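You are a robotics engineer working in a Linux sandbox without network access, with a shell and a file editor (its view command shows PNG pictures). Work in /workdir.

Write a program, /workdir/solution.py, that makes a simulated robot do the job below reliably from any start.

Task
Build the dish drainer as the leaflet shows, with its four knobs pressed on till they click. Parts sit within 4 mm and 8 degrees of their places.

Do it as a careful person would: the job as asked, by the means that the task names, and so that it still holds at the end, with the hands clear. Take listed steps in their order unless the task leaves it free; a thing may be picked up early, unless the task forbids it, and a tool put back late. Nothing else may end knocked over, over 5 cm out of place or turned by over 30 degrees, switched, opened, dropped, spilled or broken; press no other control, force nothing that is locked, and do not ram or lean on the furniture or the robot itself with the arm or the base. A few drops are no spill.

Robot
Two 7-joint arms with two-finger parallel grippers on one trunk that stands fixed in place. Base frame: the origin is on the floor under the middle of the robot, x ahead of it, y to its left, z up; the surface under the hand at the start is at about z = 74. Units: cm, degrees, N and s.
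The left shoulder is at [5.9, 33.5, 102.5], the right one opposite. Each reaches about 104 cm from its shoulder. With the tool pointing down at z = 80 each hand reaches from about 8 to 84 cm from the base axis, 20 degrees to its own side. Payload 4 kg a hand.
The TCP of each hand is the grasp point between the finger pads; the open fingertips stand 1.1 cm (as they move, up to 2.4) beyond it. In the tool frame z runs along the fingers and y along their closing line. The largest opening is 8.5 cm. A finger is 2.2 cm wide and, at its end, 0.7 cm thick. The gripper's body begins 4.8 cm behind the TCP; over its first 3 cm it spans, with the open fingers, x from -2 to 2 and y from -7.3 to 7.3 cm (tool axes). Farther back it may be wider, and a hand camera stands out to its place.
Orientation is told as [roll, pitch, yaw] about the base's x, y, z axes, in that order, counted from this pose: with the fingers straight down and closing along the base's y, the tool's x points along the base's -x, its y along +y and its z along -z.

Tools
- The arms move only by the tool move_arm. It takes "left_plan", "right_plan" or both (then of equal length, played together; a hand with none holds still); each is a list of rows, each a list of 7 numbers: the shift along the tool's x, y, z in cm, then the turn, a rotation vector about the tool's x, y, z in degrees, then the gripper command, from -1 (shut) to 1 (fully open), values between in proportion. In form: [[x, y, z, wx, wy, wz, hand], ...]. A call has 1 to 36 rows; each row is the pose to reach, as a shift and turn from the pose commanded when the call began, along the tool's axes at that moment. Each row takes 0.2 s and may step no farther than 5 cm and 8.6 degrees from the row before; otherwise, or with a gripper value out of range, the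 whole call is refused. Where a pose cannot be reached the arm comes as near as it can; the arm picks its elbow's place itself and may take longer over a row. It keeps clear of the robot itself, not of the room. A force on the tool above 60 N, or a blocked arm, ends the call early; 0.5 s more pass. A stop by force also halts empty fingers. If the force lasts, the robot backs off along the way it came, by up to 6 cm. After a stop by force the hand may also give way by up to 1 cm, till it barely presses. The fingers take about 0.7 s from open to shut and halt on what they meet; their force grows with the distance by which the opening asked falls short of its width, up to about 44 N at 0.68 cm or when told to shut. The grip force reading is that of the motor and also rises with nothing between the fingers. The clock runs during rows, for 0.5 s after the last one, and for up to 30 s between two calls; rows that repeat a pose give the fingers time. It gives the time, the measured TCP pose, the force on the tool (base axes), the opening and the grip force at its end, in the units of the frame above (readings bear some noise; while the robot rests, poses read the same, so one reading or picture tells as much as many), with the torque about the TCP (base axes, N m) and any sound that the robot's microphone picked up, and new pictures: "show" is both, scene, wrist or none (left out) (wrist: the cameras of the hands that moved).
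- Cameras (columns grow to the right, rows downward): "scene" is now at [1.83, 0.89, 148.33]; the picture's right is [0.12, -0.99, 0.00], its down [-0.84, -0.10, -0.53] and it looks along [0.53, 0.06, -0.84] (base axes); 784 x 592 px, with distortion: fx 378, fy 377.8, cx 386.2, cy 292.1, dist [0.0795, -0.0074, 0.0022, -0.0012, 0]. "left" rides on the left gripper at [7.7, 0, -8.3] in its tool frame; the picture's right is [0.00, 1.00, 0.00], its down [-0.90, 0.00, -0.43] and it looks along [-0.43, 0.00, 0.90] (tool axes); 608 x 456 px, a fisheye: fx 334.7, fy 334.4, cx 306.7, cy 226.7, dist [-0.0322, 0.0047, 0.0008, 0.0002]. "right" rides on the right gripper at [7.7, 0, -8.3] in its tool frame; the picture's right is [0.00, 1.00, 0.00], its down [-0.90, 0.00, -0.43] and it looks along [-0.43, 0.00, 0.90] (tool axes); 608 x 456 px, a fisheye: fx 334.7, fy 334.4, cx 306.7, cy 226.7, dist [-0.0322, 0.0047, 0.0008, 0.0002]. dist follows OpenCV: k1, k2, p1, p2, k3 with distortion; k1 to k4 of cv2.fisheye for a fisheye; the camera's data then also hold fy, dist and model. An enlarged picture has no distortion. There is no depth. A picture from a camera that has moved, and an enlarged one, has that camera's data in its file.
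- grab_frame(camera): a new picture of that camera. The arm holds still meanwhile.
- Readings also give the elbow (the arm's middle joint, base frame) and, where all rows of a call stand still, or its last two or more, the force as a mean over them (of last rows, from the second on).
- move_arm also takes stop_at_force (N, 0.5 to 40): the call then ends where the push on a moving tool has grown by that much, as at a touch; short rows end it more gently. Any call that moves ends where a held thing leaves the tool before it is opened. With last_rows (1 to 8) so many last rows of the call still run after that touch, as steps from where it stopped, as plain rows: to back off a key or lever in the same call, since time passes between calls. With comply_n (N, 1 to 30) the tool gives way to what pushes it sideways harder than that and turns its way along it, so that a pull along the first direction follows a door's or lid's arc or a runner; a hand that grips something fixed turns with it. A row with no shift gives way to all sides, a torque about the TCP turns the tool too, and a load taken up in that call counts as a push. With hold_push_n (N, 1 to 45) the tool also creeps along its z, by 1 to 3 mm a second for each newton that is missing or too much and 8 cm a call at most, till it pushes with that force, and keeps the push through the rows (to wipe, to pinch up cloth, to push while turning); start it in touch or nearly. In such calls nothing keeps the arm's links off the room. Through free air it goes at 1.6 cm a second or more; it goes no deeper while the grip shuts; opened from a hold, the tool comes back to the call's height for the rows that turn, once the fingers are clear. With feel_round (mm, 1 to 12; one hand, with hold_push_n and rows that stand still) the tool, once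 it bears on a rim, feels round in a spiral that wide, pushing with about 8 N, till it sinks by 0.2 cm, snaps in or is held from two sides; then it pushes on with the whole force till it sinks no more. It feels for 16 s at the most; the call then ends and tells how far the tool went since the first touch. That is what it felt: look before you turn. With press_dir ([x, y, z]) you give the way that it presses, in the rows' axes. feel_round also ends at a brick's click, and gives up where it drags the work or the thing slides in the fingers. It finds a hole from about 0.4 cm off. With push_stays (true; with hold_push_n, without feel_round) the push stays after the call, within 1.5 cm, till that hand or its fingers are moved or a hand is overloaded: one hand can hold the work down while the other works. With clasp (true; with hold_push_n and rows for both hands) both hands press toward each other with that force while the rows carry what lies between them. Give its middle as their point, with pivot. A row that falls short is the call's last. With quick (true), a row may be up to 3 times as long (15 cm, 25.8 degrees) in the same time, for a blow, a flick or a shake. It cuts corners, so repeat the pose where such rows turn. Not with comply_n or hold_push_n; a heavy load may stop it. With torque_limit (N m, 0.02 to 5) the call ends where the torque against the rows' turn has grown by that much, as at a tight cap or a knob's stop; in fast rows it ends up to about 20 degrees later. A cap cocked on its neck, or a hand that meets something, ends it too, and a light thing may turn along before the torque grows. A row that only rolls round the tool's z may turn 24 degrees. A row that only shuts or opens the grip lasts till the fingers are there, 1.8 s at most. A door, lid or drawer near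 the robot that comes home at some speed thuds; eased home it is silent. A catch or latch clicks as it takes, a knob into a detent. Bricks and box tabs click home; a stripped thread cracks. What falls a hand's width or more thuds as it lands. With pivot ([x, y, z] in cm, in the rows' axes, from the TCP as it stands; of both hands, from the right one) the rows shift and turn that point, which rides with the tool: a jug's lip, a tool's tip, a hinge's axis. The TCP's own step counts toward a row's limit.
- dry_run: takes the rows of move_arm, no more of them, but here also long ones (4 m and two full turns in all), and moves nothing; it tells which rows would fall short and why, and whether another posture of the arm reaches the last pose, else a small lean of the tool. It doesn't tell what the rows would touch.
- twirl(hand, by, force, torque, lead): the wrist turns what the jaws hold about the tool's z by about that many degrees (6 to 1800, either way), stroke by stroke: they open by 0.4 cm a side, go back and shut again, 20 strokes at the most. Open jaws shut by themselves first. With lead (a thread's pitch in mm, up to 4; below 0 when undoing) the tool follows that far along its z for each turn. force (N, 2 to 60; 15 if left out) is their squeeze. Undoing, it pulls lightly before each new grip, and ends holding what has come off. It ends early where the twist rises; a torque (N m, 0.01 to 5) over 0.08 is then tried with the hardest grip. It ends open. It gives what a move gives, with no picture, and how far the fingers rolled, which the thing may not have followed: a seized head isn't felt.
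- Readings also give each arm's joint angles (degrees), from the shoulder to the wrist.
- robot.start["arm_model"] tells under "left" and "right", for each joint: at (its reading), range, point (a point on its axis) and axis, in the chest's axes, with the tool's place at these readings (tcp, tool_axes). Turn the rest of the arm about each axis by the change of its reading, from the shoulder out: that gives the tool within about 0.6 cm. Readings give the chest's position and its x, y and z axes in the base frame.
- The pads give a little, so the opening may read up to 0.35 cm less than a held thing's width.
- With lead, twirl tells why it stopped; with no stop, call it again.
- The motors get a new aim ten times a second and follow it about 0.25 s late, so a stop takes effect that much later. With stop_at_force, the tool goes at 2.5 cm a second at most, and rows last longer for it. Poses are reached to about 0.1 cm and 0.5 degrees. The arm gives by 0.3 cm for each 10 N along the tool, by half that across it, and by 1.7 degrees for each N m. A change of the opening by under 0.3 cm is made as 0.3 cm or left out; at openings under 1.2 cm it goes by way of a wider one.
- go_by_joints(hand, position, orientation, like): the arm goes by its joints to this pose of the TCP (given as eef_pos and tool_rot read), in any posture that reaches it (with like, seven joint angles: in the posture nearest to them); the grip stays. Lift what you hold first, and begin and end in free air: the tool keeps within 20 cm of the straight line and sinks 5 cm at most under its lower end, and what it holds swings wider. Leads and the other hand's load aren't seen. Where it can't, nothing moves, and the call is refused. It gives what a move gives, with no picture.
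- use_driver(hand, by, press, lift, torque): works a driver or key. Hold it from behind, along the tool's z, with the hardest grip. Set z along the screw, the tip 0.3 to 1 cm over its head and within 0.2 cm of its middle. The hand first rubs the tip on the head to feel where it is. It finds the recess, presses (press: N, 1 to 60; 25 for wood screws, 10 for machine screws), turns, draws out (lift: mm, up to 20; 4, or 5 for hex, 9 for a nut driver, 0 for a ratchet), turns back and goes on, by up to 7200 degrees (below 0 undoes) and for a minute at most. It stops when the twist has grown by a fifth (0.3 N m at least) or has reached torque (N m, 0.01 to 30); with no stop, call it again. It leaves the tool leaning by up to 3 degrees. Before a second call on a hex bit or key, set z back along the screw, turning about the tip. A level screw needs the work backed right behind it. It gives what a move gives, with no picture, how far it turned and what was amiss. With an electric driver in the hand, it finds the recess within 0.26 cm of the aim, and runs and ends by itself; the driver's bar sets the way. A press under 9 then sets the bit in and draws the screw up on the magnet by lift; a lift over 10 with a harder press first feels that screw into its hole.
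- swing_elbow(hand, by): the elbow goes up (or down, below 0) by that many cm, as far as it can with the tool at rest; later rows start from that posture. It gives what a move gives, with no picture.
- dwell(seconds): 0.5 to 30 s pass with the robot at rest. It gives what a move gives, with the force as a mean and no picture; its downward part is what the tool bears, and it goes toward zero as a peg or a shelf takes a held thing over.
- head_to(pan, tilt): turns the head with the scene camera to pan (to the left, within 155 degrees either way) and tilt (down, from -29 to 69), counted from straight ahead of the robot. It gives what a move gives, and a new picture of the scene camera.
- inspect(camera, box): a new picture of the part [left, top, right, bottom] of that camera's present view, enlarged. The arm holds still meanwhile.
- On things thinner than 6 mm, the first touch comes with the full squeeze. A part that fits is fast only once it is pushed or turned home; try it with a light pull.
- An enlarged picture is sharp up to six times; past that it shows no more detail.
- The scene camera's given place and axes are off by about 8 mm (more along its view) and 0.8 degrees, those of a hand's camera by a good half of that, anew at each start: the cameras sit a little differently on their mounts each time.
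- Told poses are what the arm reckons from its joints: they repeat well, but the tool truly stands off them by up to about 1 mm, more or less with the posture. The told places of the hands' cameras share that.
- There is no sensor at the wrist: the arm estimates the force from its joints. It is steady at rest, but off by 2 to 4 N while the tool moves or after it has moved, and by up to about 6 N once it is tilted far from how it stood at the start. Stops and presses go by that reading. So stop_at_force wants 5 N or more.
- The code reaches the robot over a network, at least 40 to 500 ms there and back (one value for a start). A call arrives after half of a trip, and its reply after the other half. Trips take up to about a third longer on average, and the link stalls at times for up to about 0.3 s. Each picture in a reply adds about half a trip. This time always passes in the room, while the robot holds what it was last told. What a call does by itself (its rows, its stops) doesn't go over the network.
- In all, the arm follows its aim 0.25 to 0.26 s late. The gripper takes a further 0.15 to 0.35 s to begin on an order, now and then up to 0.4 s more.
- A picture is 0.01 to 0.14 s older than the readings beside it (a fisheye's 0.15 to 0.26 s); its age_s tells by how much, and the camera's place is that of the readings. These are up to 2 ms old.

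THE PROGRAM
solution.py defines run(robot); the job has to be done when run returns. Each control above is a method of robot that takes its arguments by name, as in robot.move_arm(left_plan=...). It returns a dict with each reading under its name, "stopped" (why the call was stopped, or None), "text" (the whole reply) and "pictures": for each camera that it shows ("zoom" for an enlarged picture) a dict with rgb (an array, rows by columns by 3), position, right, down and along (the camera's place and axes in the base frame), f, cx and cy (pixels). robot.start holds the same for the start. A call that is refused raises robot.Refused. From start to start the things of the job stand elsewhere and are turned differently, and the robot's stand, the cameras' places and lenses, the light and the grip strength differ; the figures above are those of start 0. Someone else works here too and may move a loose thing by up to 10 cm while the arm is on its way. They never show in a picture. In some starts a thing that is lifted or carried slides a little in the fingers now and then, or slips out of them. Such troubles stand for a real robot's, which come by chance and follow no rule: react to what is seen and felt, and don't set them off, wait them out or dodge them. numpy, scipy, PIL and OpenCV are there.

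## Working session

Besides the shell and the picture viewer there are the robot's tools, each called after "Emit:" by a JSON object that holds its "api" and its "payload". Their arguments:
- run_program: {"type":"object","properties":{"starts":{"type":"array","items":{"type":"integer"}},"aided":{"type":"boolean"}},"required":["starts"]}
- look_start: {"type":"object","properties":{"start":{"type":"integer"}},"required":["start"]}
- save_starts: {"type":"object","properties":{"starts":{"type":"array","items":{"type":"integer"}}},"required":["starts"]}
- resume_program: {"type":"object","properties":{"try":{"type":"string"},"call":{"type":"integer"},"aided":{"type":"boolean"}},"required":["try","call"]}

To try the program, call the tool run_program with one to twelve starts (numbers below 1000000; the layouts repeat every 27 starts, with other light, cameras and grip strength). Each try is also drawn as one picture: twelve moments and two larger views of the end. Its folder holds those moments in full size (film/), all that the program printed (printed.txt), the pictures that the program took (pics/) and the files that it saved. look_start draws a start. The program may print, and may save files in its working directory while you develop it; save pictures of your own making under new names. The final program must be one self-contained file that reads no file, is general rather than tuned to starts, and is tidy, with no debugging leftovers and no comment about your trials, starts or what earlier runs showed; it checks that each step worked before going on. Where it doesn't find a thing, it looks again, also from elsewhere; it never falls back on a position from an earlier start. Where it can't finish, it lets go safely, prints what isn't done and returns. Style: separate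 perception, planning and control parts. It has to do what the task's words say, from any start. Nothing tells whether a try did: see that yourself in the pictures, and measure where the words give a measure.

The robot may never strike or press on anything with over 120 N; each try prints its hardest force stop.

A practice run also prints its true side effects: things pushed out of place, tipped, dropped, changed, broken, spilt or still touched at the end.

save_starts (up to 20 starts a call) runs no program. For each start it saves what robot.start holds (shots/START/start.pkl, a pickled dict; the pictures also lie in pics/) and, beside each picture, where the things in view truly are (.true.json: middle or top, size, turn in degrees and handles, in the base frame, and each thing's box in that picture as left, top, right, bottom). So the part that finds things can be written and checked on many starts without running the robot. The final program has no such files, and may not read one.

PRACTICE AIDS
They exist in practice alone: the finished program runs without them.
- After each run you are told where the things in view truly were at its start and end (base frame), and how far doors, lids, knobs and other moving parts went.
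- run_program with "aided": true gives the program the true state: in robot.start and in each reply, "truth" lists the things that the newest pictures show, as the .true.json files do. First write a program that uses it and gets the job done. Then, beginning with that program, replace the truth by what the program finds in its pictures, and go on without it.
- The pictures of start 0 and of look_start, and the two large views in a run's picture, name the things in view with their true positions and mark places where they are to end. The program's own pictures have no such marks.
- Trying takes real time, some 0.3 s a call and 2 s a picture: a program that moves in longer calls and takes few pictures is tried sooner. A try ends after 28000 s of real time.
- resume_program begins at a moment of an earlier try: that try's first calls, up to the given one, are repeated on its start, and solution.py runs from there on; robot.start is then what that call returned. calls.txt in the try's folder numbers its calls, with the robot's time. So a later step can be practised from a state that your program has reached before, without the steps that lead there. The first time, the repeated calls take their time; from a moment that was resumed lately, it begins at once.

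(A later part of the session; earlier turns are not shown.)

```bash
cd /workdir; cat src/00_head* src/10_geometry* src/20_models* src/25_scene*
```

```text
"""Builds the dish drainer of the leaflet: hoops, cups, posts, rails, knobs.

The file has five parts:
  geometry    frames and simple solids
  models      what the things look like, where they belong, how they can be held
  perception  finding and measuring things in pictures
  planning    choosing arms, grips, stops on the way and paths
  control     moving the arms, and the job itself

Lengths are in cm, angles in degrees, poses are 4 x 4 matrices in the base frame.
"""
import collections
import contextlib
import copy
import dataclasses
import functools
import itertools
import re
from dataclasses import dataclass

import cv2
import numpy as np
from scipy import fft, optimize
from scipy.spatial.transform import Rotation
# ======================================================================================
# Geometry
# ======================================================================================

X, Y, Z = np.eye(3)


def unit(vectors):
    vectors = np.asarray(vectors, float)
    return vectors / np.maximum(np.linalg.norm(vectors, axis=-1, keepdims=True), 1e-12)


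def dot(a, b):
    return (a * b).sum(-1)


def angle(a, b):
    return np.degrees(np.arccos(np.clip(dot(unit(a), unit(b)), -1, 1)))


def frame(position=(0, 0, 0), axes=None):
    pose = np.eye(4)
    pose[:3, 3] = position
    if axes is not None:
        pose[:3, :3] = axes
    return pose


def shift(x, y, z):
    return frame((x, y, z))


def rotation(vector):
    return Rotation.from_rotvec(vector, degrees=True).as_matrix()


def rotation_vector(axes):
    return Rotation.from_matrix(axes).as_rotvec(degrees=True)


def turn(axis, degrees):
    return frame(axes=rotation(np.asarray(axis, float) * degrees))


def swing(start, end):
    """The rotation vector of the least turn that takes one direction to another."""
    axis = np.cross(start, end)
    if np.linalg.norm(axis) < 1e-9:
        axis = np.cross(start, X if abs(start[0]) < 0.9 else Y)
    return unit(axis) * angle(start, end)


def inverse(pose):
    return frame(-pose[:3, 3] @ pose[:3, :3], pose[:3, :3].T)


def moved(pose, points):
    return np.asarray(points, float) @ pose[:3, :3].T + pose[:3, 3]


def raised(pose, by):
    return shift(0, 0, by) @ pose


def difference(a, b):
    """The distance and the angle between two poses."""
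    return (np.linalg.norm(a[:3, 3] - b[:3, 3]),
            np.linalg.norm(rotation_vector(a[:3, :3].T @ b[:3, :3])))


def spaced(low, high, spacing):
    """The middles of equal pieces, about so long, of an interval."""
    count = max(1, int(round((high - low) / spacing)))
    return low + (np.arange(count) + 0.5) * (high - low) / count


def ring(radius, spacing):
    """Horizontal unit vectors toward points so far apart on a circle."""
    turns = spaced(0, 2 * np.pi, min(spacing / radius, 0.4))
    return np.stack([np.cos(turns), np.sin(turns), 0 * turns], -1)


class Solids:
    """A set of boxes and cylinders, to test distances and lines of sight against."""

    def __init__(self, poses=(), halves=(), rounds=()):
        self.poses = np.array(poses, float).reshape(-1, 4, 4)
        self.halves = np.array(halves, float).reshape(-1, 3)
        self.rounds = np.array(rounds, bool)

    @classmethod
    def box(cls, pose, size):
        return cls([pose], [np.array(size) / 2], [False])

    @classmethod
    def rod(cls, start, end, radius):
        along = np.subtract(end, start)
        pose = frame(np.add(start, end) / 2, rotation(swing(Z, along)))
        return cls([pose], [(radius, radius, np.linalg.norm(along) / 2)], [True])

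    def __add__(self, other):
        return Solids(np.concatenate([self.poses, other.poses]),
                      np.concatenate([self.halves, other.halves]),
                      np.concatenate([self.rounds, other.rounds]))

    def at(self, pose):
        return Solids(pose @ self.poses, self.halves, self.rounds)

    def _only(self, chosen):
        return Solids(self.poses[chosen], self.halves[chosen], self.rounds[chosen])

    def _local(self, points):
        return (points[None] - self.poses[:, None, :3, 3]) @ self.poses[:, :3, :3]

    def _distances(self, points):
        local = np.abs(self._local(points))
        local[self.rounds, :, 0] = np.hypot(local[self.rounds, :, 0], local[self.rounds, :, 1])
        local[self.rounds, :, 1] = 0
        outside = local - self.halves[:, None]
        return np.linalg.norm(np.maximum(outside, 0), axis=-1) + np.minimum(outside.max(-1), 0)

    def near(self, point, distance):
        return self._only(self._distances(point[None])[:, 0] < distance)

    def distance(self, points, limit=5.0):
        """Each point's distance from the nearest solid, up to a limit; negative inside."""
        middle = points.mean(0)
        spread = np.linalg.norm(points - middle, axis=1).max()
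        return self.near(middle, spread + limit)._distances(points).min(0, initial=limit)

    def hide(self, eye, points, slack=0.03):
        """Whether each point is hidden from the eye."""
        middle = points.mean(0)
        spread = np.linalg.norm(points - middle, axis=1).max()
        sight = np.linspace(middle, eye, 40)
        near = self._only(self._distances(sight).min(1) < spread + np.linalg.norm(eye - middle) / 70)
        start = near._local(points)
        way = near._local(eye[None]) - start + 1e-9
        halves = near.halves[:, None] - slack
        first, second = (-halves - start) / way, (halves - start) / way
        enter = np.maximum(np.minimum(first, second).max(-1), 0)
        leave = np.minimum(np.maximum(first, second).min(-1), 1)
        a, b = dot(way[..., :2], way[..., :2]), dot(way[..., :2], start[..., :2])
        root = np.sqrt(np.maximum(b * b - a * (dot(start[..., :2], start[..., :2]) - halves[..., 0] ** 2), 0))
        enter = np.where(near.rounds[:, None], np.maximum(enter, (-b - root) / a), enter)
        leave = np.where(near.rounds[:, None], np.minimum(leave, (-b + root) / a), leave)
        return (enter < leave).any(0)

    def skin(self, spacing):
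        """Points about so far apart on the surfaces."""
        found = []
        for pose, half, is_round in zip(self.poses, self.halves, self.rounds):
            steps = [np.linspace(-h, h, int(np.ceil(2 * h / spacing)) + 1) for h in half]
            if is_round:
                points = [r * half[0] + z * Z for r in ring(half[0], 1.2 * spacing)[::1 + (half[0] < spacing)]
                          for z in steps[2]] + [half[2] * Z, -half[2] * Z]
            else:
                points = np.array(list(itertools.product(*steps)))
                points = points[np.isclose(np.abs(points), half).any(1)]
            found.append(moved(pose, points))
        return np.concatenate(found)
# ======================================================================================
# Models
# ======================================================================================

# What tells a thing from its surroundings at an edge: (shade, sign of the step into the thing).
LIGHT, DARK, GREEN, RED, WARM, ANY, NONE = (0, 1), (0, -1), (1, 1), (1, -1), (2, 1), (3, 1), (3, 0)


@dataclass
class Outline:
    """Points on edges, with the edge's direction, the way out of the thing, and their cues."""
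    points: np.ndarray
    along: np.ndarray
    outward: np.ndarray
    cues: np.ndarray

    def only(self, chosen):
        return Outline(self.points[chosen], self.along[chosen], self.outward[chosen], self.cues[chosen])


class Shape:
    """A kind of thing, as solids and as the edges that a camera sees of it."""

    def __init__(self, name, spacing=0.25):
        self.name, self.spacing = name, spacing
        self.solids = Solids()
        self._creases = np.zeros((0, 13))  # point, two face normals, cue as contour, cue as fold
        self._sides = np.zeros((0, 9))     # point on an axis, the axis, radius, cue
        self.ends = []

    def _crease(self, points, face, other_face, contour, fold):
        columns = [np.broadcast_to(c, (len(points), np.shape(c)[-1]))
                   for c in (points, face, other_face, contour, fold)]
        self._creases = np.vstack([self._creases, np.hstack(columns)])

    def line(self, start, end, face, other_face, contour, fold=None):
        start, end = np.array(start, float), np.array(end, float)
        steps = spaced(0, np.linalg.norm(end - start), self.spacing)[:, None]
        self._crease(start + steps * unit(end - start), face, other_face, contour, fold or contour)
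        return self

    def rim(self, centre, radius, contour, fold=None, face=Z, hole=False, spacing=None):
        outward = ring(radius, spacing or self.spacing)
        self._crease(centre + radius * outward, face, -outward if hole else outward, contour, fold or contour)
        return self

    def rod(self, start, end, radius, cue):
        start, end = np.array(start, float), np.array(end, float)
        self.solids += Solids.rod(start, end, radius)
        axis = unit(end - start)
        sides = [[*(start + step * axis), *axis, radius, *cue]
                 for step in spaced(0, np.linalg.norm(end - start), self.spacing)]
        self._sides = np.vstack([self._sides, sides])
        return self

    def chamfer(self, top, radius):
        """The flat face at the chamfered top of a rod."""
        self.solids += Solids.rod((0, 0, top - 0.2), (0, 0, top), radius)
        return self

    def hollow(self, open_end, closed_end, inner, outer):
        """A dark mouth at one of two heights; one radius lies inside it, the other on its lip."""
        rings = np.multiply.outer((inner / 2, inner, outer), ring(1, 0.2))
        face = np.sign(open_end - closed_end) * Z
        self.ends = [(rings + open_end * Z, face, True), (rings + closed_end * Z, -face, False)]
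        return self

    def socket(self, x, y, foot, top, inner, outer, cue):
        self.solids += Solids.rod((x, y, foot), (x, y, top), outer)
        return (self.rim((x, y, top), inner, LIGHT, hole=True, spacing=0.3)
                .rim((x, y, top), outer, cue, spacing=0.3))

    def block(self, centre, size, contour, fold=NONE):
        self.solids += Solids.box(frame(centre), size)
        reach = np.diag(size) / 2
        for axis, a, b in itertools.product(range(3), (-1, 1), (-1, 1)):
            first, second = a * reach[axis - 1], b * reach[axis - 2]
            middle = centre + first + second
            self.line(middle - reach[axis], middle + reach[axis], unit(first), unit(second), contour, fold)
        return self

    def skin(self):
        return self.solids.skin(0.8)

    def middle(self):
        return (self.skin.min(0) + self.skin.max(0)) / 2

    def radius(self):
        return np.linalg.norm(self.skin - self.middle, axis=1).max()

    def thickness(self):
        return np.ptp(self.skin, axis=0).min()

    def gap(self, pose, other):
        """How far the thing at one pose stands out of the same thing at another."""
        return self.solids.distance(moved(inverse(other) @ pose, self.skin), 99.0).max()

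    def outline(self, pose, eye):
        """The edges that face the eye when the thing is at this pose."""
        eye = moved(inverse(pose), eye)
        points, face, other, contour, fold = np.split(self._creases, [3, 6, 9, 11], axis=1)
        sight = unit(eye - points)
        front, other_front = dot(sight, face)[:, None] > 0.08, dot(sight, other)[:, None] > 0.08
        cues = np.where(front & other_front, fold, contour) * np.where(front | other_front, 1, (1, 0))
        pieces = [(points, np.cross(face, other), np.where(front, other, face), cues)]
        points, axis, radius, cues = np.split(self._sides, [3, 6, 7], axis=1)
        across = eye - points - dot(eye - points, axis)[:, None] * axis
        lean = np.minimum(radius / np.linalg.norm(across, axis=1, keepdims=True), 1)
        for side in (-1, 1):
            normal = lean * unit(across) + side * np.sqrt(1 - lean ** 2) * np.cross(axis, unit(across))
            pieces.append((points + radius * normal, axis, normal, cues * np.where(lean < 0.7, 1, (1, 0))))
        points, along, outward, cues = (np.vstack(column) for column in zip(*pieces))
        axes = pose[:3, :3].T
        return Outline(moved(pose, points), along @ axes, outward @ axes, cues.astype(int)).only(cues[:, 1] != 0)


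# The board: x runs along it toward the rings, the origin lies on the table under its middle.
PLATE_TOP = 1.6
HOOP_SPAN = 4.8
HOOP_ROW = [1.0 - 3.2 * i for i in range(5)]
RINGS = [(8.3, 3.6), (8.3, -3.6)]
CORNERS = [(x, y) for y in (9.2, -9.2) for x in (-13.8, 13.8)]
TRAY_TOP = 1.2
HOOP_COLLARS = [(-6.0, 4.5 * i) for i in range(-2, 3)]
POST_COLLARS = [(7.0 * (i - 1.5), 9.0) for i in range(4)]
RAIL_RESTS = [(0, -3.5), (0, -9.3)]
BATTEN_TOP = 2.0
POST_SHOULDER, POST_LENGTH, RAIL_THICKNESS, RAIL_HOLE = 7.8, 10.0, 1.0, 13.8
HOOP_BAR, CUP_HEIGHT, KNOB_HEIGHT = 7.55, 8.5, 1.8
LEAFLET_LEAN = 28


def board_shape():
    shape = Shape("board", 0.8).block((0, 0, PLATE_TOP - 0.6), (31, 22, 1.2), NONE)
    for x, y in CORNERS:
        shape.socket(x, y, PLATE_TOP, 3.68, 0.82, 1.26, LIGHT)
    for x, y in itertools.product(HOOP_ROW, (-HOOP_SPAN, HOOP_SPAN)):
        shape.socket(x, y, PLATE_TOP, 2.86, 0.53, 0.935, LIGHT)
    for x, y in RINGS:
        shape.socket(x, y, PLATE_TOP, 2.46, 2.855, 3.235, LIGHT)
    return shape


def hoop_tray_shape():
    shape = Shape("hoop tray", 0.6).block((0, 0, TRAY_TOP / 2), (27.7, 24.7, TRAY_TOP), WARM)
    for (x, y), side in itertools.product(HOOP_COLLARS, (-HOOP_SPAN, HOOP_SPAN)):
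        shape.socket(x + side, y, TRAY_TOP, 2.4, 0.67, 1.0, NONE)
    return shape


def post_tray_shape():
    shape = Shape("post tray", 0.6).block((0, 0, TRAY_TOP / 2), (31.75, 24.75, TRAY_TOP), WARM)
    for x, y in POST_COLLARS:
        shape.socket(x, y, TRAY_TOP, 2.7, 1.0, 1.35, NONE)
    for x in (-9, 9):
        shape.block((x, -6.25, (TRAY_TOP + BATTEN_TOP) / 2), (1.0, 9.9, BATTEN_TOP - TRAY_TOP), NONE)
    return shape


def leaflet_shape():
    """An A3 sheet with its ruled lines; the origin is the middle of its lower edge."""
    shape, sheet = Shape("leaflet", 0.6), turn(Y, LEAFLET_LEAN)
    shape.solids += Solids.box(sheet @ shift(0.3, 0, 14.85), (0.5, 42, 29.7))
    lines = [((0, y, 0.7), (0, y, 26.7)) for y in range(-20, 21, 10)]
    lines += [((0, -20, z), (0, 20, z)) for z in (0.7, 13.7, 26.7)]
    lines += [((0, y, 0), (0, y, 29.7)) for y in (-21, 21)] + [((0, -21, z), (0, 21, z)) for z in (0, 29.7)]
    for start, end in moved(sheet, lines):
        shape.line(start, end, -sheet[:3, 0], np.cross(sheet[:3, 0], unit(end - start)), ANY)
    return shape


def hoop_shape():
    shape, bend = Shape("hoop"), 2.2
    corner = [(HOOP_SPAN - bend * (1 - np.cos(a)), 0, HOOP_BAR - bend * (1 - np.sin(a)))
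              for a in np.linspace(0, np.pi / 2, 5)]
    half = [(HOOP_SPAN, 0, 0)] + corner
    line = half + [(-x, y, z) for x, y, z in reversed(half)]
    for start, end in zip(line, line[1:]):
        shape.rod(start, end, 0.5, ANY)
    return shape


def cup_shape():
    return (Shape("cup", 0.3).rod((0, 0, 0), (0, 0, CUP_HEIGHT), 2.8, GREEN)
            .rim((0, 0, 0.1), 2.78, GREEN, NONE, face=-Z).rim((0, 0, CUP_HEIGHT), 2.78, GREEN, NONE)
            .rim((0, 0, CUP_HEIGHT), 2.5, LIGHT, hole=True).hollow(CUP_HEIGHT, 0, 2.0, 2.62))


def post_shape():
    return (Shape("post", 0.2).rod((0, 0, 0), (0, 0, POST_SHOULDER), 0.8, ANY)
            .rod((0, 0, POST_SHOULDER), (0, 0, POST_LENGTH - 0.2), 0.5, ANY)
            .rim((0, 0, 0), 0.8, ANY, face=-Z).rim((0, 0, POST_SHOULDER), 0.8, ANY)
            .rim((0, 0, POST_LENGTH - 0.2), 0.5, ANY)
            .chamfer(POST_LENGTH, 0.31).rim((0, 0, POST_LENGTH), 0.31, NONE, ANY))


def rail_shape():
    shape = Shape("rail", 0.4).block((0, 0, RAIL_THICKNESS / 2), (30.6, 2.4, RAIL_THICKNESS), RED)
    for x, (z, face) in itertools.product((-RAIL_HOLE, RAIL_HOLE), ((0, -Z), (RAIL_THICKNESS, Z))):
        shape.rim((x, 0, z), 0.57, ANY, face=face, hole=True, spacing=0.15)
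    return shape


def knob_shape():
    return (Shape("knob", 0.15).rod((0, 0, 0), (0, 0, KNOB_HEIGHT - 0.15), 1.1, GREEN)
            .rim((0, 0, 0), 1.08, GREEN, NONE, face=-Z).rim((0, 0, KNOB_HEIGHT - 0.15), 1.1, GREEN, NONE)
            .rim((0, 0, 0), 0.55, LIGHT, face=-Z, hole=True, spacing=0.1).chamfer(KNOB_HEIGHT, 0.95)
            .hollow(0, KNOB_HEIGHT, 0.38, 0.75))


TABLE = Shape("table", 100).block((0, 0, -2), (300, 300, 4), NONE)
BOARD, HOOP_TRAY, POST_TRAY, LEAFLET = board_shape(), hoop_tray_shape(), post_tray_shape(), leaflet_shape()
HOOP, CUP, POST, RAIL, KNOB = hoop_shape(), cup_shape(), post_shape(), rail_shape(), knob_shape()


def fingertip_reach(opening):
    """How far the fingertips stand beyond the TCP."""
    return 2.4 - 5.7 * (1 - np.cos(np.arcsin(opening / 11.4 - 0.103)))


@functools.lru_cache(None)
def fingertips(opening):
    """Points on the pads, in the tool frame."""
    return hand_solids(opening)[0].skin(1.2)


def hand_solids(opening):
    """The pads, the fingers' links and the rest of the hand, in the tool frame."""
    tip, inner = fingertip_reach(opening), opening / 2
    pads, links = Solids(), Solids.box(shift(0, 0, -6.5), (4.0, 8.0, 3.4))
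    for side in (-1, 1):
        pads += Solids.box(shift(0, side * (inner + 0.4), tip - 1.875), (2.2, 0.8, 3.75))
        back = [(inner + 0.4, tip - 0.7), (inner + 0.95, tip - 2.3), (inner + 1.1, tip - 3.8),
                (inner + 2.5, tip - 4.9), (5.5 + 0.15 * opening, -6.2), (5.0 + 0.15 * opening, -9.0)]
        for start, end in zip(back, back[1:]):
            along = np.array([0, side * (end[0] - start[0]), end[1] - start[1]])
            middle = (0, side * start[0], start[1]) + along / 2
            links += Solids.box(frame(middle, rotation(swing(-Z, along))),
                                (2.2 if start[1] > tip - 1 else 2.7, 1.0, np.linalg.norm(along)))
        links += Solids.box(shift(0, side * (inner + 1.3), tip - 5.6), (3.9, 2.6, 3.4))
    body = (Solids.rod((0, 0, -7.8), (0, 0, -14), 4.3) + Solids.rod((0, 0, -14), (0, 0, -34), 4.8)
            + Solids.box(shift(4.5, 0, -17.5), (8.5, 9.6, 4.0)) + Solids.box(shift(5, 0, -12.5), (4, 3, 4)))
    camera = Solids.box(shift(8.3, 0, -9.9) @ turn(Y, -25.5), (4.2, 4.4, 3.0))
    return pads, links, body, camera
@dataclass(eq=False)
class Body:
    """A thing in the room."""
    shape: Shape
    pose: np.ndarray

    @property
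    def solids(self):
        return self.shape.solids.at(self.pose)

    @property
    def skin(self):
        return moved(self.pose, self.shape.skin)

    @property
    def middle(self):
        return moved(self.pose, self.shape.middle)


@dataclass(eq=False)
class Place:
    """Where a part can stand on a holder, how deep it sinks in there, and the posts' places under it."""
    shape: Shape
    holder: Body
    offset: np.ndarray
    depth: float = 0.0
    pins: tuple = ()

    @property
    def pose(self):
        return self.holder.pose @ self.offset

    def holds(self, pose):
        """Whether a part at this pose is in this place; a knob need not be pressed home."""
        rise = (moved(pose, self.shape.middle) - moved(self.pose, self.shape.middle))[2]
        return (self.shape.gap(pose, self.pose) < 0.85 and (rise < 0.35 or self.shape is KNOB)
                and (pose[2, 2] > 0 or self.shape is RAIL))


@dataclass(eq=False)
class Part(Body):
    place: Place = None     # the socket, collar or pin that holds it
    examined: bool = False  # seen from near by, so that its pose can be trusted
    clicked: bool = False


ROUND, GREEN_SHAPES = (CUP, POST, KNOB), (CUP, KNOB)


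def seats_on(board):
    """The places of the finished drainer, in the leaflet's order."""
    posts = [Place(POST, board, shift(x, y, PLATE_TOP), 2.2) for x, y in CORNERS]
    shoulder = PLATE_TOP + POST_SHOULDER
    return ([Place(HOOP, board, shift(x, 0, PLATE_TOP) @ turn(Z, 90), 1.4) for x in HOOP_ROW]
            + [Place(CUP, board, shift(x, y, PLATE_TOP), 1.0) for x, y in RINGS]
            + posts
            + [Place(RAIL, board, shift(0, CORNERS[i][1], shoulder), 2.2, tuple(posts[i:i + 2])) for i in (0, 2)]
            + [Place(KNOB, board, raised(post.offset, POST_SHOULDER + RAIL_THICKNESS), 1.2, (post,))
               for post in posts])


def rests_on(tray):
    """The places in which a tray holds parts ready."""
    if tray.shape is HOOP_TRAY:
        return [Place(HOOP, tray, shift(x, y, TRAY_TOP), 1.2) for x, y in HOOP_COLLARS]
    return ([Place(POST, tray, shift(x, y, TRAY_TOP), 1.5) for x, y in POST_COLLARS]
            + [Place(RAIL, tray, shift(x, y, BATTEN_TOP)) for x, y in RAIL_RESTS])


class Scene:
    """What the robot knows of the room."""

    def __init__(self, table_height):
        self.table = Body(TABLE, shift(0, 0, table_height))
        self.board, self.leaflet, self.trays = None, None, []
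        self.seats, self.rests, self.parts = [], [], []
        self.bare_spots = np.zeros((0, 4))  # points of the table, each with the radius of bare table round it

    @property
    def level(self):
        return self.table.pose[2, 3]

    @property
    def decks(self):
        return [body for body in (self.table, self.board, *self.trays) if body]

    def solids(self, *without):
        bodies = [*self.decks, self.leaflet, *self.parts]
        return sum((body.solids for body in bodies if body and body not in without), Solids())

    def obstacles(self, *without):
        """The solids, and the wall that the leaflet may be leaning on."""
        solids = self.solids(*without)
        if self.leaflet:
            solids += Solids.box(shift(19, 0, 50) @ frame(self.leaflet.pose[:3, 3]), (10, 300, 100))
        return solids

    def deck_under(self, points):
        """For each point, the number of the highest deck under it, and that deck's height."""
        tops = []
        for body in self.decks:
            plate, half = body.solids.poses[0], body.solids.halves[0]
            over = (np.abs(moved(inverse(plate), points)[..., :2]) <= half[:2]).all(-1)
            tops.append(np.where(over, plate[2, 3] + half[2], self.level))
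        return np.argmax(tops, axis=0), np.max(tops, axis=0)

    def floor(self, points):
        return self.deck_under(points)[1]

    def is_bare(self, points, margin):
        """Whether all these points lie over table that was seen to be bare."""
        spots, radii = self.bare_spots[:, :2], self.bare_spots[:, 3]
        return (np.linalg.norm(points[:, None, :2] - spots, axis=-1) < radii - margin).any(1).all()

    def free_places(self, shape, *without):
        return [place for place in self.rests + self.seats if place.shape is shape
                and self.occupant(place) in (None, *without) and all(map(self.occupant, place.pins))]

    def settle(self, part, pose):
        """Notes a part's measured pose, and the place that it is in, if any."""
        part.place = next((place for place in self.free_places(part.shape, part) if place.holds(pose)), None)
        snug = part.place in self.seats and part.shape is not POST
        part.pose, part.examined = part.place.pose if snug else pose, True

    def is_fast(self, part):
        """Whether a part is pressed on, or built in under another."""
        if part.place not in self.seats:
            return False
        pins = {part.place} if part.shape is POST else set(part.place.pins)
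        return part.clicked or any(other.place and pins & set(other.place.pins) and other.middle[2] > part.middle[2]
                                   for other in self.parts)

    def strays(self):
        """The loose parts that lie on the board, or reach over it."""
        return [part for part in self.parts
                if not part.place and self.decks.index(self.board) in self.deck_under(part.skin)[0]]

    def move_board(self, pose):
        motion = pose @ inverse(self.board.pose)
        for body in [self.board] + [part for part in self.parts if part.place in self.seats]:
            body.pose = motion @ body.pose

    def occupant(self, place):
        return next((part for part in self.parts if part.place is place), None)

    def of_shape(self, shape):
        return [part for part in self.parts if part.shape is shape]

    def missing(self, shape):
        return sum(seat.shape is shape for seat in self.seats) - len(self.of_shape(shape))

    @property
    def due(self):
        """The shape of the parts whose turn it is."""
        return next((seat.shape for seat in self.unfinished()), None)

    def unfinished(self):
        parts = [self.occupant(seat) for seat in self.seats]
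        return [seat for seat, part in zip(self.seats, parts) if not part or (part.shape is KNOB and not part.clicked)]
```

```bash
cd /workdir; cat src/70_rig* src/75_looking*
```

```text
# ======================================================================================
# Control: arms and cameras
# ======================================================================================

class Mishap(Exception):
    """A step did not go as planned; the job looks again and goes on."""


class Slipped(Mishap):
    """The part is no longer in the hand."""


class Stuck(Exception):
    """The job cannot go on."""


class Link:
    """The robot's controls, its latest readings, and the sounds that it has heard."""

    def __init__(self, robot):
        self.robot, self.readings, self.sounds = robot, dict(robot.start), []

    def call(self, control, **arguments):
        try:
            reply = getattr(self.robot, control)(**arguments)
        except self.robot.Refused as refusal:
            raise Mishap(f"the robot refused a call ({refusal})") from None
        self.readings.update((name, value) for name, value in reply.items() if name.startswith(("left", "right")))
        self.sounds += re.findall("snap|click|pop", str(reply.get("heard")))
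        return reply

    def heard(self, *sounds):
        """Whether one of these sounds has come since it was last asked for."""
        count = len(self.sounds)
        self.sounds = [sound for sound in self.sounds if sound not in sounds]
        return len(self.sounds) < count


class Arm:
    """One arm with its gripper."""

    def __init__(self, link, side, reach):
        self.link, self.readings, self.side, self.reach = link, link.readings, side, reach
        self.opening = WIDE_OPEN
        self.held_width = None

    @property
    def pose(self):
        turned = Rotation.from_euler("xyz", self.readings[self.side + "_tool_rot"], degrees=True)
        return frame(self.readings[self.side + "_eef_pos"], turned.as_matrix() @ DOWN)

    @property
    def width(self):
        return self.readings[self.side + "_grip_width"]

    @property
    def joints(self):
        return np.array(self.readings[self.side + "_joint angles"])

    def solids(self, with_camera=True):
        pads, links, body, camera = hand_solids(self.width)
        hand = pads + links + body + (camera if with_camera else Solids())
        return hand.at(self.pose) + self.reach.solids(self.joints)

    def is_at(self, pose, distance=0.5, degrees=2.0):
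        return all(np.less(difference(self.pose, pose), (distance, degrees)))

    def _rows(self, poses):
        command = float(np.clip(2 * self.opening / WIDE_OPEN - 1, -1, 1))
        steps = inverse(self.pose) @ np.array(poses)
        return [[*map(float, step[:3, 3]), *map(float, rotation_vector(step[:3, :3])), command] for step in steps]

    def move(self, poses, opening=None, ask_first=False, **options):
        """Follows poses that lie a row apart, and tells whether it got through them without a stop."""
        self.opening = self.opening if opening is None else opening
        poses = list(poses)
        while poses:
            poses = straight(self.pose, poses[0], 4.5, 8.0) + poses[1:]
            rows = list(itertools.takewhile(lambda row: np.linalg.norm(row[3:6]) < 120, self._rows(poses[:36])))
            plan = {self.side + "_plan": rows}
            if ask_first and "fall short" in self.link.call("dry_run", **plan)["text"]:
                return False
            reply = self.link.call("move_arm", **plan, **options)
            if self.held_width and (self.width < self.held_width - 0.3 or "left the tool" in str(reply["stopped"])):
                self.held_width = None
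                raise Slipped("the part slipped out of the fingers")
            if reply["stopped"]:
                return False
            poses = poses[len(rows):]
        return True

    def go(self, *poses, step=ROW_STEP, **options):
        """Goes in straight lines through these poses."""
        return self.move(through(self.pose, *poses, step=step), **options)

    def swing_to(self, joints):
        """Goes by the joints to a posture, and tells whether it got there."""
        pose = self.reach.chain(joints)[0]
        turned = Rotation.from_matrix(pose[:3, :3] @ DOWN).as_euler("xyz", degrees=True)
        self.link.call("go_by_joints", hand=self.side, position=pose[:3, 3].tolist(), orientation=turned.tolist(),
                       like=joints.tolist())
        return np.abs(self.joints - joints).max() < 20

    def set_fingers(self, opening):
        self.held_width = None
        self.move([self.pose], opening)

    def press_down(self, force, rows=3, **options):
        down = [float(c) for c in -Z @ self.pose[:3, :3]]
        self.move([self.pose] * rows, hold_push_n=force, press_dir=down, **options)

    def snap_down(self, *forces):
        """Presses with one force after the other, and tells whether something was heard to snap in."""
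        self.link.heard("snap", "click")
        for force in forces:
            self.press_down(force)
        return self.link.heard("snap", "click")


class Camera:
    """The head's camera or a hand's, giving enlarged pictures of chosen places."""

    def __init__(self, link, name, lens, arms):
        self.link, self.name, self.lens, self.arms = link, name, lens, arms
        self.arm = arms.get(name)
        self.told_mount = inverse(self._carrier()) @ self._told(lens)
        self.correction, self.white = np.eye(4), np.zeros(3)

    def _carrier(self):
        return self.arm.pose if self.arm else np.eye(4)

    @staticmethod
    def _told(picture):
        axes = np.array([picture["right"], picture["down"], picture["along"]], float).T
        return frame(picture["position"], Rotation.from_matrix(axes).as_matrix())

    @property
    def mount(self):
        return self.told_mount @ self.correction

    @property
    def size(self):
        return np.array(self.lens["rgb"].shape[1::-1])

    def _pixels(self, points):
        """Where points lie in the plain picture, near enough for choosing a part to enlarge."""
        local = moved(inverse(self._carrier() @ self.mount), points)
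        off_axis = np.arctan2(np.linalg.norm(local[:, :2], axis=1), local[:, 2])
        radius = off_axis if self.lens["model"] == "fisheye" else np.tan(np.minimum(off_axis, 1.1))
        radius = radius * (1 + self.lens["dist"][0] * radius ** 2)
        return unit(local[:, :2]) * radius[:, None] * self.lens["f"] + (self.lens["cx"], self.lens["cy"])

    def look(self, points, margin):
        """An enlarged picture of these points with a margin round them."""
        points = np.reshape(points, (-1, 3))
        corners = np.concatenate([points + margin * sign * axis for axis in (X, Y, Z) for sign in (-1, 1)])
        pixels = np.clip(self._pixels(corners), 0, self.size)
        half = np.minimum(np.maximum(np.ptp(pixels, axis=0), self.size / 6), self.size) / 2
        middle = np.clip((pixels.min(0) + pixels.max(0)) / 2, half, self.size - half)
        box = [int(edge) for edge in (*(middle - half), *(middle + half))]
        picture = self.link.call("inspect", camera=self.name, box=box)["pictures"]["zoom"]
        told = frame((self._carrier() @ self.told_mount)[:3, 3], self._told(picture)[:3, :3])
        in_front = sum((arm.solids(arm is not self.arm) for arm in self.arms.values()), Solids())
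        return View(picture, told @ self.correction, in_front, self.white)


class Rig:
    """The robot's arms and cameras, moving about in the scene."""

    def __init__(self, robot, scene):
        self.link, self.scene = Link(robot), scene
        self.arms = {side: Arm(self.link, side, reach) for side, reach in reaches_of(robot.start).items()}
        self.cameras = {side: Camera(self.link, side, robot.start["pictures"][side], self.arms) for side in self.arms}

    def open_the_view(self):
        """Takes the hands to the sides, high over the table, and aims the head at it."""
        self.park()
        lens = self.link.call("head_to", pan=0, tilt=58)["pictures"]["scene"]
        self.cameras["scene"] = Camera(self.link, "scene", lens, self.arms)

    def travel(self, arm, pose, opening=None, part=None, solids=None, onward=()):
        """Moves a hand, with the part that it holds, clear of everything to a pose from which it can go onward."""
        solids, width = solids or self.scene.obstacles(part), max(arm.width, opening or 0)
        load = part and moved(inverse(arm.pose), part.skin)
        path = find_path(arm.reach, arm.joints, arm.pose, pose, solids, width, load, onward)
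        if path and arm.move(path, opening, ask_first=True) and arm.is_at(pose):
            return
        detour = None if part else find_swing(arm.reach, arm.joints, arm.pose, pose, solids, width, onward)
        if detour:
            up, postures, down = detour
            if (arm.move(up, opening) and all(map(arm.swing_to, postures))
                    and arm.move(down, ask_first=True) and arm.is_at(pose)):
                return
        raise Mishap("there is no free way for the hand")

    def empty_hands(self):
        """Lowers whatever a hand still holds till it bears, and lets it go."""
        for arm in self.arms.values():
            if arm.held_width:
                arm.go(raised(arm.pose, self.scene.level - arm.pose[2, 3]), step=0.5, stop_at_force=8)
                arm.set_fingers(arm.width + 1.5)
                arm.go(arm.pose @ shift(0, 0, -APPROACH))

    def park(self, but=None, solids=None):
        for arm in self.arms.values():
            if arm is not but and not arm.is_at(arm.reach.parking, 2, 5):
                self.travel(arm, arm.reach.parking, solids=solids)
# ======================================================================================
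# Control: looking
# ======================================================================================

# The support above which a part is taken to be where it was fitted.
CONVINCING = {HOOP: 0.5, CUP: 0.5, POST: 0.4, RAIL: 0.45, KNOB: 0.5}


class Lookout:
    """Points the cameras, and keeps the scene up to date."""
    MIDDLE, REACH = (52.0, 2.0), (38.0, 66.0)  # the part of the table that is searched

    def __init__(self, rig, scene):
        self.rig, self.scene = rig, scene
        self.first_map = None
        self.phantoms = []  # sightings on which the fingers shut in vain

    @property
    def head(self):
        return self.rig.cameras["scene"]

    @property
    def middle(self):
        return np.array([*self.MIDDLE, self.scene.level])

    def overview(self):
        return self.head.look(self.middle + np.array([(-1, -1, 0), (-1, 1, 0), (1, 0, 0)]) * (*self.REACH, 0), 0)

    def map_of(self, view):
        return TopView(view, self.middle + 1.5 * Z, self.REACH, 0.25)

    def is_new(self, shape, pose, *without):
        """Whether a pose is neither that of a known part nor one at which the fingers found nothing."""
        return all(shape.gap(pose, other.pose) > 0.8 * shape.thickness for other in self.scene.parts + self.phantoms
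                   if other.shape is shape and other not in without)

    def is_possible(self, shape, pose, *without):
        """Whether a part could be at this pose: in a place, or else lying on something and not inside it."""
        gap = self.scene.solids(*without).distance(moved(pose, shape.skin)).min()
        return self.is_new(shape, pose, *without) and (-0.9 < gap < 0.9 or any(
            shape.gap(pose, place.pose) < 0.9 + place.depth for place in self.scene.free_places(shape, *without)))

    # -- At the start

    def find_board(self):
        """Finds the board with the head's camera, whose told pose is a few cm off."""
        for aside in (0, 25, -25, 45, -45):
            middle = self.middle + aside * Y
            view = self.head.look(middle, 32)
            pose = sight_board(view, frame(middle), Solids(), (30, 20), range(0, 360, 3))
            if pose is not None:
                heading = np.degrees(np.arctan2(pose[1, 0], pose[0, 0]))
                middle = view.on_level(pose[:3, 3] - view.eye, self.scene.level)
                self.scene.board = Body(BOARD, frame(middle, rotation(heading * Z)))
                return
        raise Stuck("the board is not in sight")

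    def calibrate_head(self):
        view = self.head.look(self.scene.board.skin, 4)
        found = calibrate([view], self.scene.board.pose, Solids(), 0, 0, (0.8, 0.8, 1.5))
        if found is None:
            raise Stuck("the head's camera does not make out the board")
        self.head.correction = self.head.correction @ found[0]
        self.head.white = self.head.white + shades_of_board(view, self.scene.board.pose)

    def calibrate_hand(self, arm):
        """Finds how a hand's camera sits on its mount from views of the board, and gives the board's pose."""
        camera, board = self.rig.cameras[arm.side], self.scene.board
        solids = self.scene.obstacles() + Solids.box(frame(self.middle), (200, 200, 27))
        choices = [[pose for pose, strain in viewpoints(arm.reach, camera.mount, board.middle, distance)
                    if strain < 0.7 and angle(pose[:3, 2], -Z) < 30 and has_room(solids, [pose], WIDE_OPEN, 2.0)]
                   for distance in (36, 28)]
        visited, views = [arm.reach.parking], []
        for count in (5, 3):
            for i in range(count):
                visited.append(max(choices[i % 2] or choices[0],
                                   key=lambda pose: min(difference(pose, other)[1] for other in visited)))
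            for pose in sorted(visited[-count:], key=lambda pose: arm.reach.postures(pose)[0][6]):
                with contextlib.suppress(Mishap):
                    self.rig.travel(arm, pose, solids=solids)
                    views.append(camera.look(board.skin, 2))
            found = len(views) >= 4 and calibrate(views, board.pose, Solids(), (2, 2, 0.4), 2, 0.5)
            if found:
                camera.correction = found[0]
                camera.white = np.median([shades_of_board(view, found[1]) for view in views], axis=0)
                self.rig.park(solids=solids)
                return found[1]
        raise Stuck(f"the {arm.side} hand's camera does not make out the board")

    def calibrate_cameras(self):
        scene = self.scene
        self.find_board()
        self.calibrate_head()
        scene.leaflet = find_leaflet(self.overview(), self.middle + 20 * X, (20, 30))
        first, second = (self.calibrate_hand(arm) for arm in self.rig.arms.values())
        halfway = rotation(rotation_vector(second[:3, :3] @ first[:3, :3].T) / 2)
        scene.board.pose = frame((first[:3, 3] + second[:3, 3]) / 2, halfway @ first[:3, :3])
        scene.table.pose[2, 3] = scene.board.pose[2, 3]
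        self.calibrate_head()

    def take_stock(self):
        """Finds the leaflet, the trays with what they hold, and the green parts."""
        scene, view = self.scene, self.overview()
        scene.seats = seats_on(scene.board)
        scene.leaflet = find_leaflet(view, self.middle + 20 * X, (20, 30))
        for tray in filter(None, (find_tray(shape, view, self.middle, self.REACH) for shape in (HOOP_TRAY, POST_TRAY))):
            near = self.head.look(tray.skin, 4)
            tray.pose = refine(tray.shape, tray.pose, [near], scene.solids(), (0.2, 0.2, 0), (0, 0, 0.5)).pose
            scene.trays.append(tray)
            scene.rests += rests_on(tray)
        scene.parts = [Part(rest.shape, rest.pose, rest, examined=True) for rest in scene.rests]
        self.first_map = self.map_of(view)
        for shape in (CUP, KNOB):
            self.note_green_parts(shape, self.first_map)
        scene.bare_spots = bare_spots(self.first_map, scene)

    def note_green_parts(self, shape, top):
        """Adds the missing cups or knobs that a map shows to the scene, as seen from afar."""
        scene = self.scene
        for spot in likely_spots(shape, top, unexplained(shape, top, scene), None, scene.missing(shape)):
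            view = self.head.look(spot, shape.radius + 4)
            best = locate(shape, RESTING[shape], [view], spot, 1 + shape.radius, scene.floor(spot), scene.solids())[0]
            if best.support > 0.25 and self.is_new(shape, best.pose):
                scene.parts.append(Part(shape, best.pose))

    # -- One part

    def look_closely(self, point, size, drawback, solids):
        """A hand's picture of what lies round a point, from the free direction with the least drawback."""
        around = point + np.vstack([0 * Z, 0.5 * min(size, 5) * ring(1, 1)[::4]]) + 0.5 * Z
        obstacles, choices = self.scene.obstacles(), []
        for arm, distance in itertools.product(self.rig.arms.values(), (17 + size, 25 + size)):
            mount = self.rig.cameras[arm.side].mount
            for pose, strain in viewpoints(arm.reach, mount, point, distance):
                eye = (pose @ mount)[:3, 3]
                choices.append((strain + drawback(unit(eye - point)) + 4 * solids.hide(eye, around).mean()
                                + distance / 12 + np.dot(difference(arm.pose, pose), (0.01, 0.002)), arm, pose))
        for _, arm, pose in sorted(choices, key=lambda choice: choice[0]):
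            if has_room(obstacles, [pose], WIDE_OPEN, 1.5) and pose[2, 3] > point[2] + 7:
                with contextlib.suppress(Mishap):
                    self.rig.park(but=arm)
                    self.rig.travel(arm, pose, WIDE_OPEN)
                    return self.rig.cameras[arm.side].look(point, size + 1)
        raise Mishap("no hand can look there")

    def sight(self, shape, spot, reach, *without):
        """The best sighting of a part near a spot from two or more close views, or None if it does not convince."""
        scene, size = self.scene, shape.radius + min(reach, 5)
        solids, known = scene.solids(*without), scene.solids(*without, *scene.decks)
        views = [self.look_closely(spot, size, lambda way: angle(way, Z) / 40, solids), self.head.look(spot, size + 1)]
        expected = [part.pose for part in without] + [place.pose for place in scene.free_places(shape, *without)
                                                      if np.linalg.norm((place.pose[:3, 3] - spot)[:2]) < reach]
        sightings = [refine(shape, pose, views, solids, 0.3, 3) for pose in expected]
        for ups, floor in ways_to_lie(shape, spot, reach, scene):
            sightings += locate(shape, ups, views, spot, reach, floor, solids, known)
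            sightings = best_first(s for s in sightings if self.is_possible(shape, s.pose, *without))
            if sightings and sightings[0].support > CONVINCING[shape] + 0.2:
                break
        if not sightings or sightings[0].support < CONVINCING[shape] - 0.15:
            return None
        for _ in range(3):
            views.append(self.look_again(shape, sightings[0].pose, views, solids))
            sightings = best_first(refine(shape, pose, views, solids, 0.3, 4) for sighting in sightings[:3]
                                   for pose in either_way(shape, sighting.pose))
            if sightings[0].end_seen or sightings[0].support < CONVINCING[shape] - 0.1:
                break
        best = sightings[0]
        if best.support < CONVINCING[shape] or not self.is_possible(shape, best.pose, *without):
            return None
        rested = come_to_rest(shape, best.pose, scene)
        return best if rested is None else refine(shape, rested, views, solids, (0.1, 0.1, 0), (0, 0, 2))

    def look_again(self, shape, pose, views, solids):
        """A picture of a part from a new direction, which for a round part shows an end."""
        middle = moved(pose, shape.middle)
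        ends = [(moved(pose, rings[-1, ::4]), pose[:3, :3] @ face) for rings, face, _ in shape.ends]

        def drawback(way):
            eye = middle + 20 * way
            to_end = min((max(angle(way, face) - 45, 0) / 10 + 6 * solids.hide(eye, lip).mean() for lip, face in ends),
                         default=0)
            return to_end + abs(min(angle(way, view.eye - middle) for view in views[:1] + views[2:]) - 45) / 20

        return self.look_closely(middle, shape.radius + 2, drawback, solids)

    def examine(self, part):
        """Measures a part from near by; one that is not there is struck from the scene."""
        sighting = self.sight(part.shape, part.middle, 3, part)
        if sighting:
            self.scene.settle(part, sighting.pose)
        else:
            self.scene.parts.remove(part)

    def confirm(self, part, views, shifts, turns):
        """Corrects a part's pose from pictures, and tells whether they show it there."""
        sighting = refine(part.shape, part.pose, views, self.scene.solids(part), shifts, turns)
        shown = sighting.support >= CONVINCING[part.shape] - 0.1
        if shown:
            self.scene.settle(part, sighting.pose)
        return shown

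    def searches(self, shape, near):
        """Lists of spots where a missing part may be: by the head's camera, then by the hands' all over the table."""
        def spots(view, earlier, count):
            top = self.map_of(view)
            return likely_spots(shape, top, unexplained(shape, top, scene, earlier), near, count)

        scene = self.scene
        self.rig.park()
        seen = spots(self.overview(), self.first_map, 5)
        if near is None:
            yield seen
        else:
            yield seen[:2] + [near] + seen[2:] if shape in GREEN_SHAPES else [near] + seen
        points = [scene.board.middle + (x, y, 0) for x in (-10, 10) for y in (0, -18, 18, -40, 40)]
        if near is not None:
            points = sorted([np.array([*near[:2], scene.level + 2])] + points, key=lambda p: np.linalg.norm(p - near))
        for point in points:
            with contextlib.suppress(Mishap):
                yield spots(self.look_closely(point, 16, lambda way: angle(way, Z) / 20, scene.solids()), None, 2)

    def find(self, shape, near):
        """Searches for a missing part, and adds it to the scene."""
        tried = []
        for spots in self.searches(shape, near):
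            sightings = []
            for spot in spots:
                if all(np.linalg.norm((spot - other)[:2]) > 3 for other in tried):
                    tried.append(spot)
                    with contextlib.suppress(Mishap):
                        sightings += filter(None, [self.sight(shape, spot, min(shape.radius + 3, 9))])
                if any(sighting.support > CONVINCING[shape] + 0.15 for sighting in sightings):
                    break
            if sightings:
                self.scene.parts.append(Part(shape, max(sightings, key=lambda sighting: sighting.support).pose))
                return self.scene.settle(self.scene.parts[-1], self.scene.parts[-1].pose)
        raise Stuck(f"a {shape.name} is nowhere to be seen")

    # -- Keeping track

    def follow_board(self):
        """Corrects the poses of the board and of what is built on it."""
        board, solids = self.scene.board, self.scene.solids(self.scene.board)
        view = self.head.look(board.skin, 2)
        view.doubt = 0
        sighting = refine(BOARD, board.pose, [view], solids, (0.2, 0.2, 0), (0, 0, 0.5))
        if sighting.support < 0.5:
            self.rig.park()
            view = self.head.look(board.skin, 12)
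            rough = search(BOARD, turned_about(board.pose, range(-45, 46, 2)), view, 12, 1)[0]
            sighting = refine(BOARD, rough, [view], Solids(), (0.3, 0.3, 0), (0, 0, 1))
        if sighting.support >= 0.5:
            self.scene.move_board(sighting.pose)

    def follow_cups(self):
        """Loose cups may have been moved, and they are tall enough to be in the hands' way."""
        loose = [cup for cup in self.scene.of_shape(CUP) if not cup.place]
        for cup in loose:
            view = self.head.look(cup.skin, 2)
            sighting = Sighting.of(CUP, cup.pose, [view], self.scene.solids(cup))
            if sighting.seen > 0.3 and refine(CUP, cup.pose, [view], self.scene.solids(cup), 0.2, 1).support < 0.4:
                self.scene.parts.remove(cup)
        if self.scene.missing(CUP):
            self.note_green_parts(CUP, self.map_of(self.overview()))

    def review(self, near=None):
        """Checks the parts round a point, or all built-in ones; those that do not show are to be examined."""
        scene = self.scene
        self.rig.park()
        self.follow_board()
        of_board = [camera.look(scene.board.skin + 5 * Z, 6) for camera in self.rig.cameras.values()]
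        for part in scene.parts:
            if part.place in scene.seats if near is None else np.linalg.norm((part.skin - near)[:, :2], axis=1).min() < 14:
                views = of_board if part.place in scene.seats else [self.head.look(part.skin, 2)]
                examined = part.examined
                part.examined = self.confirm(part, views, 0.15, 1.0) and examined
```

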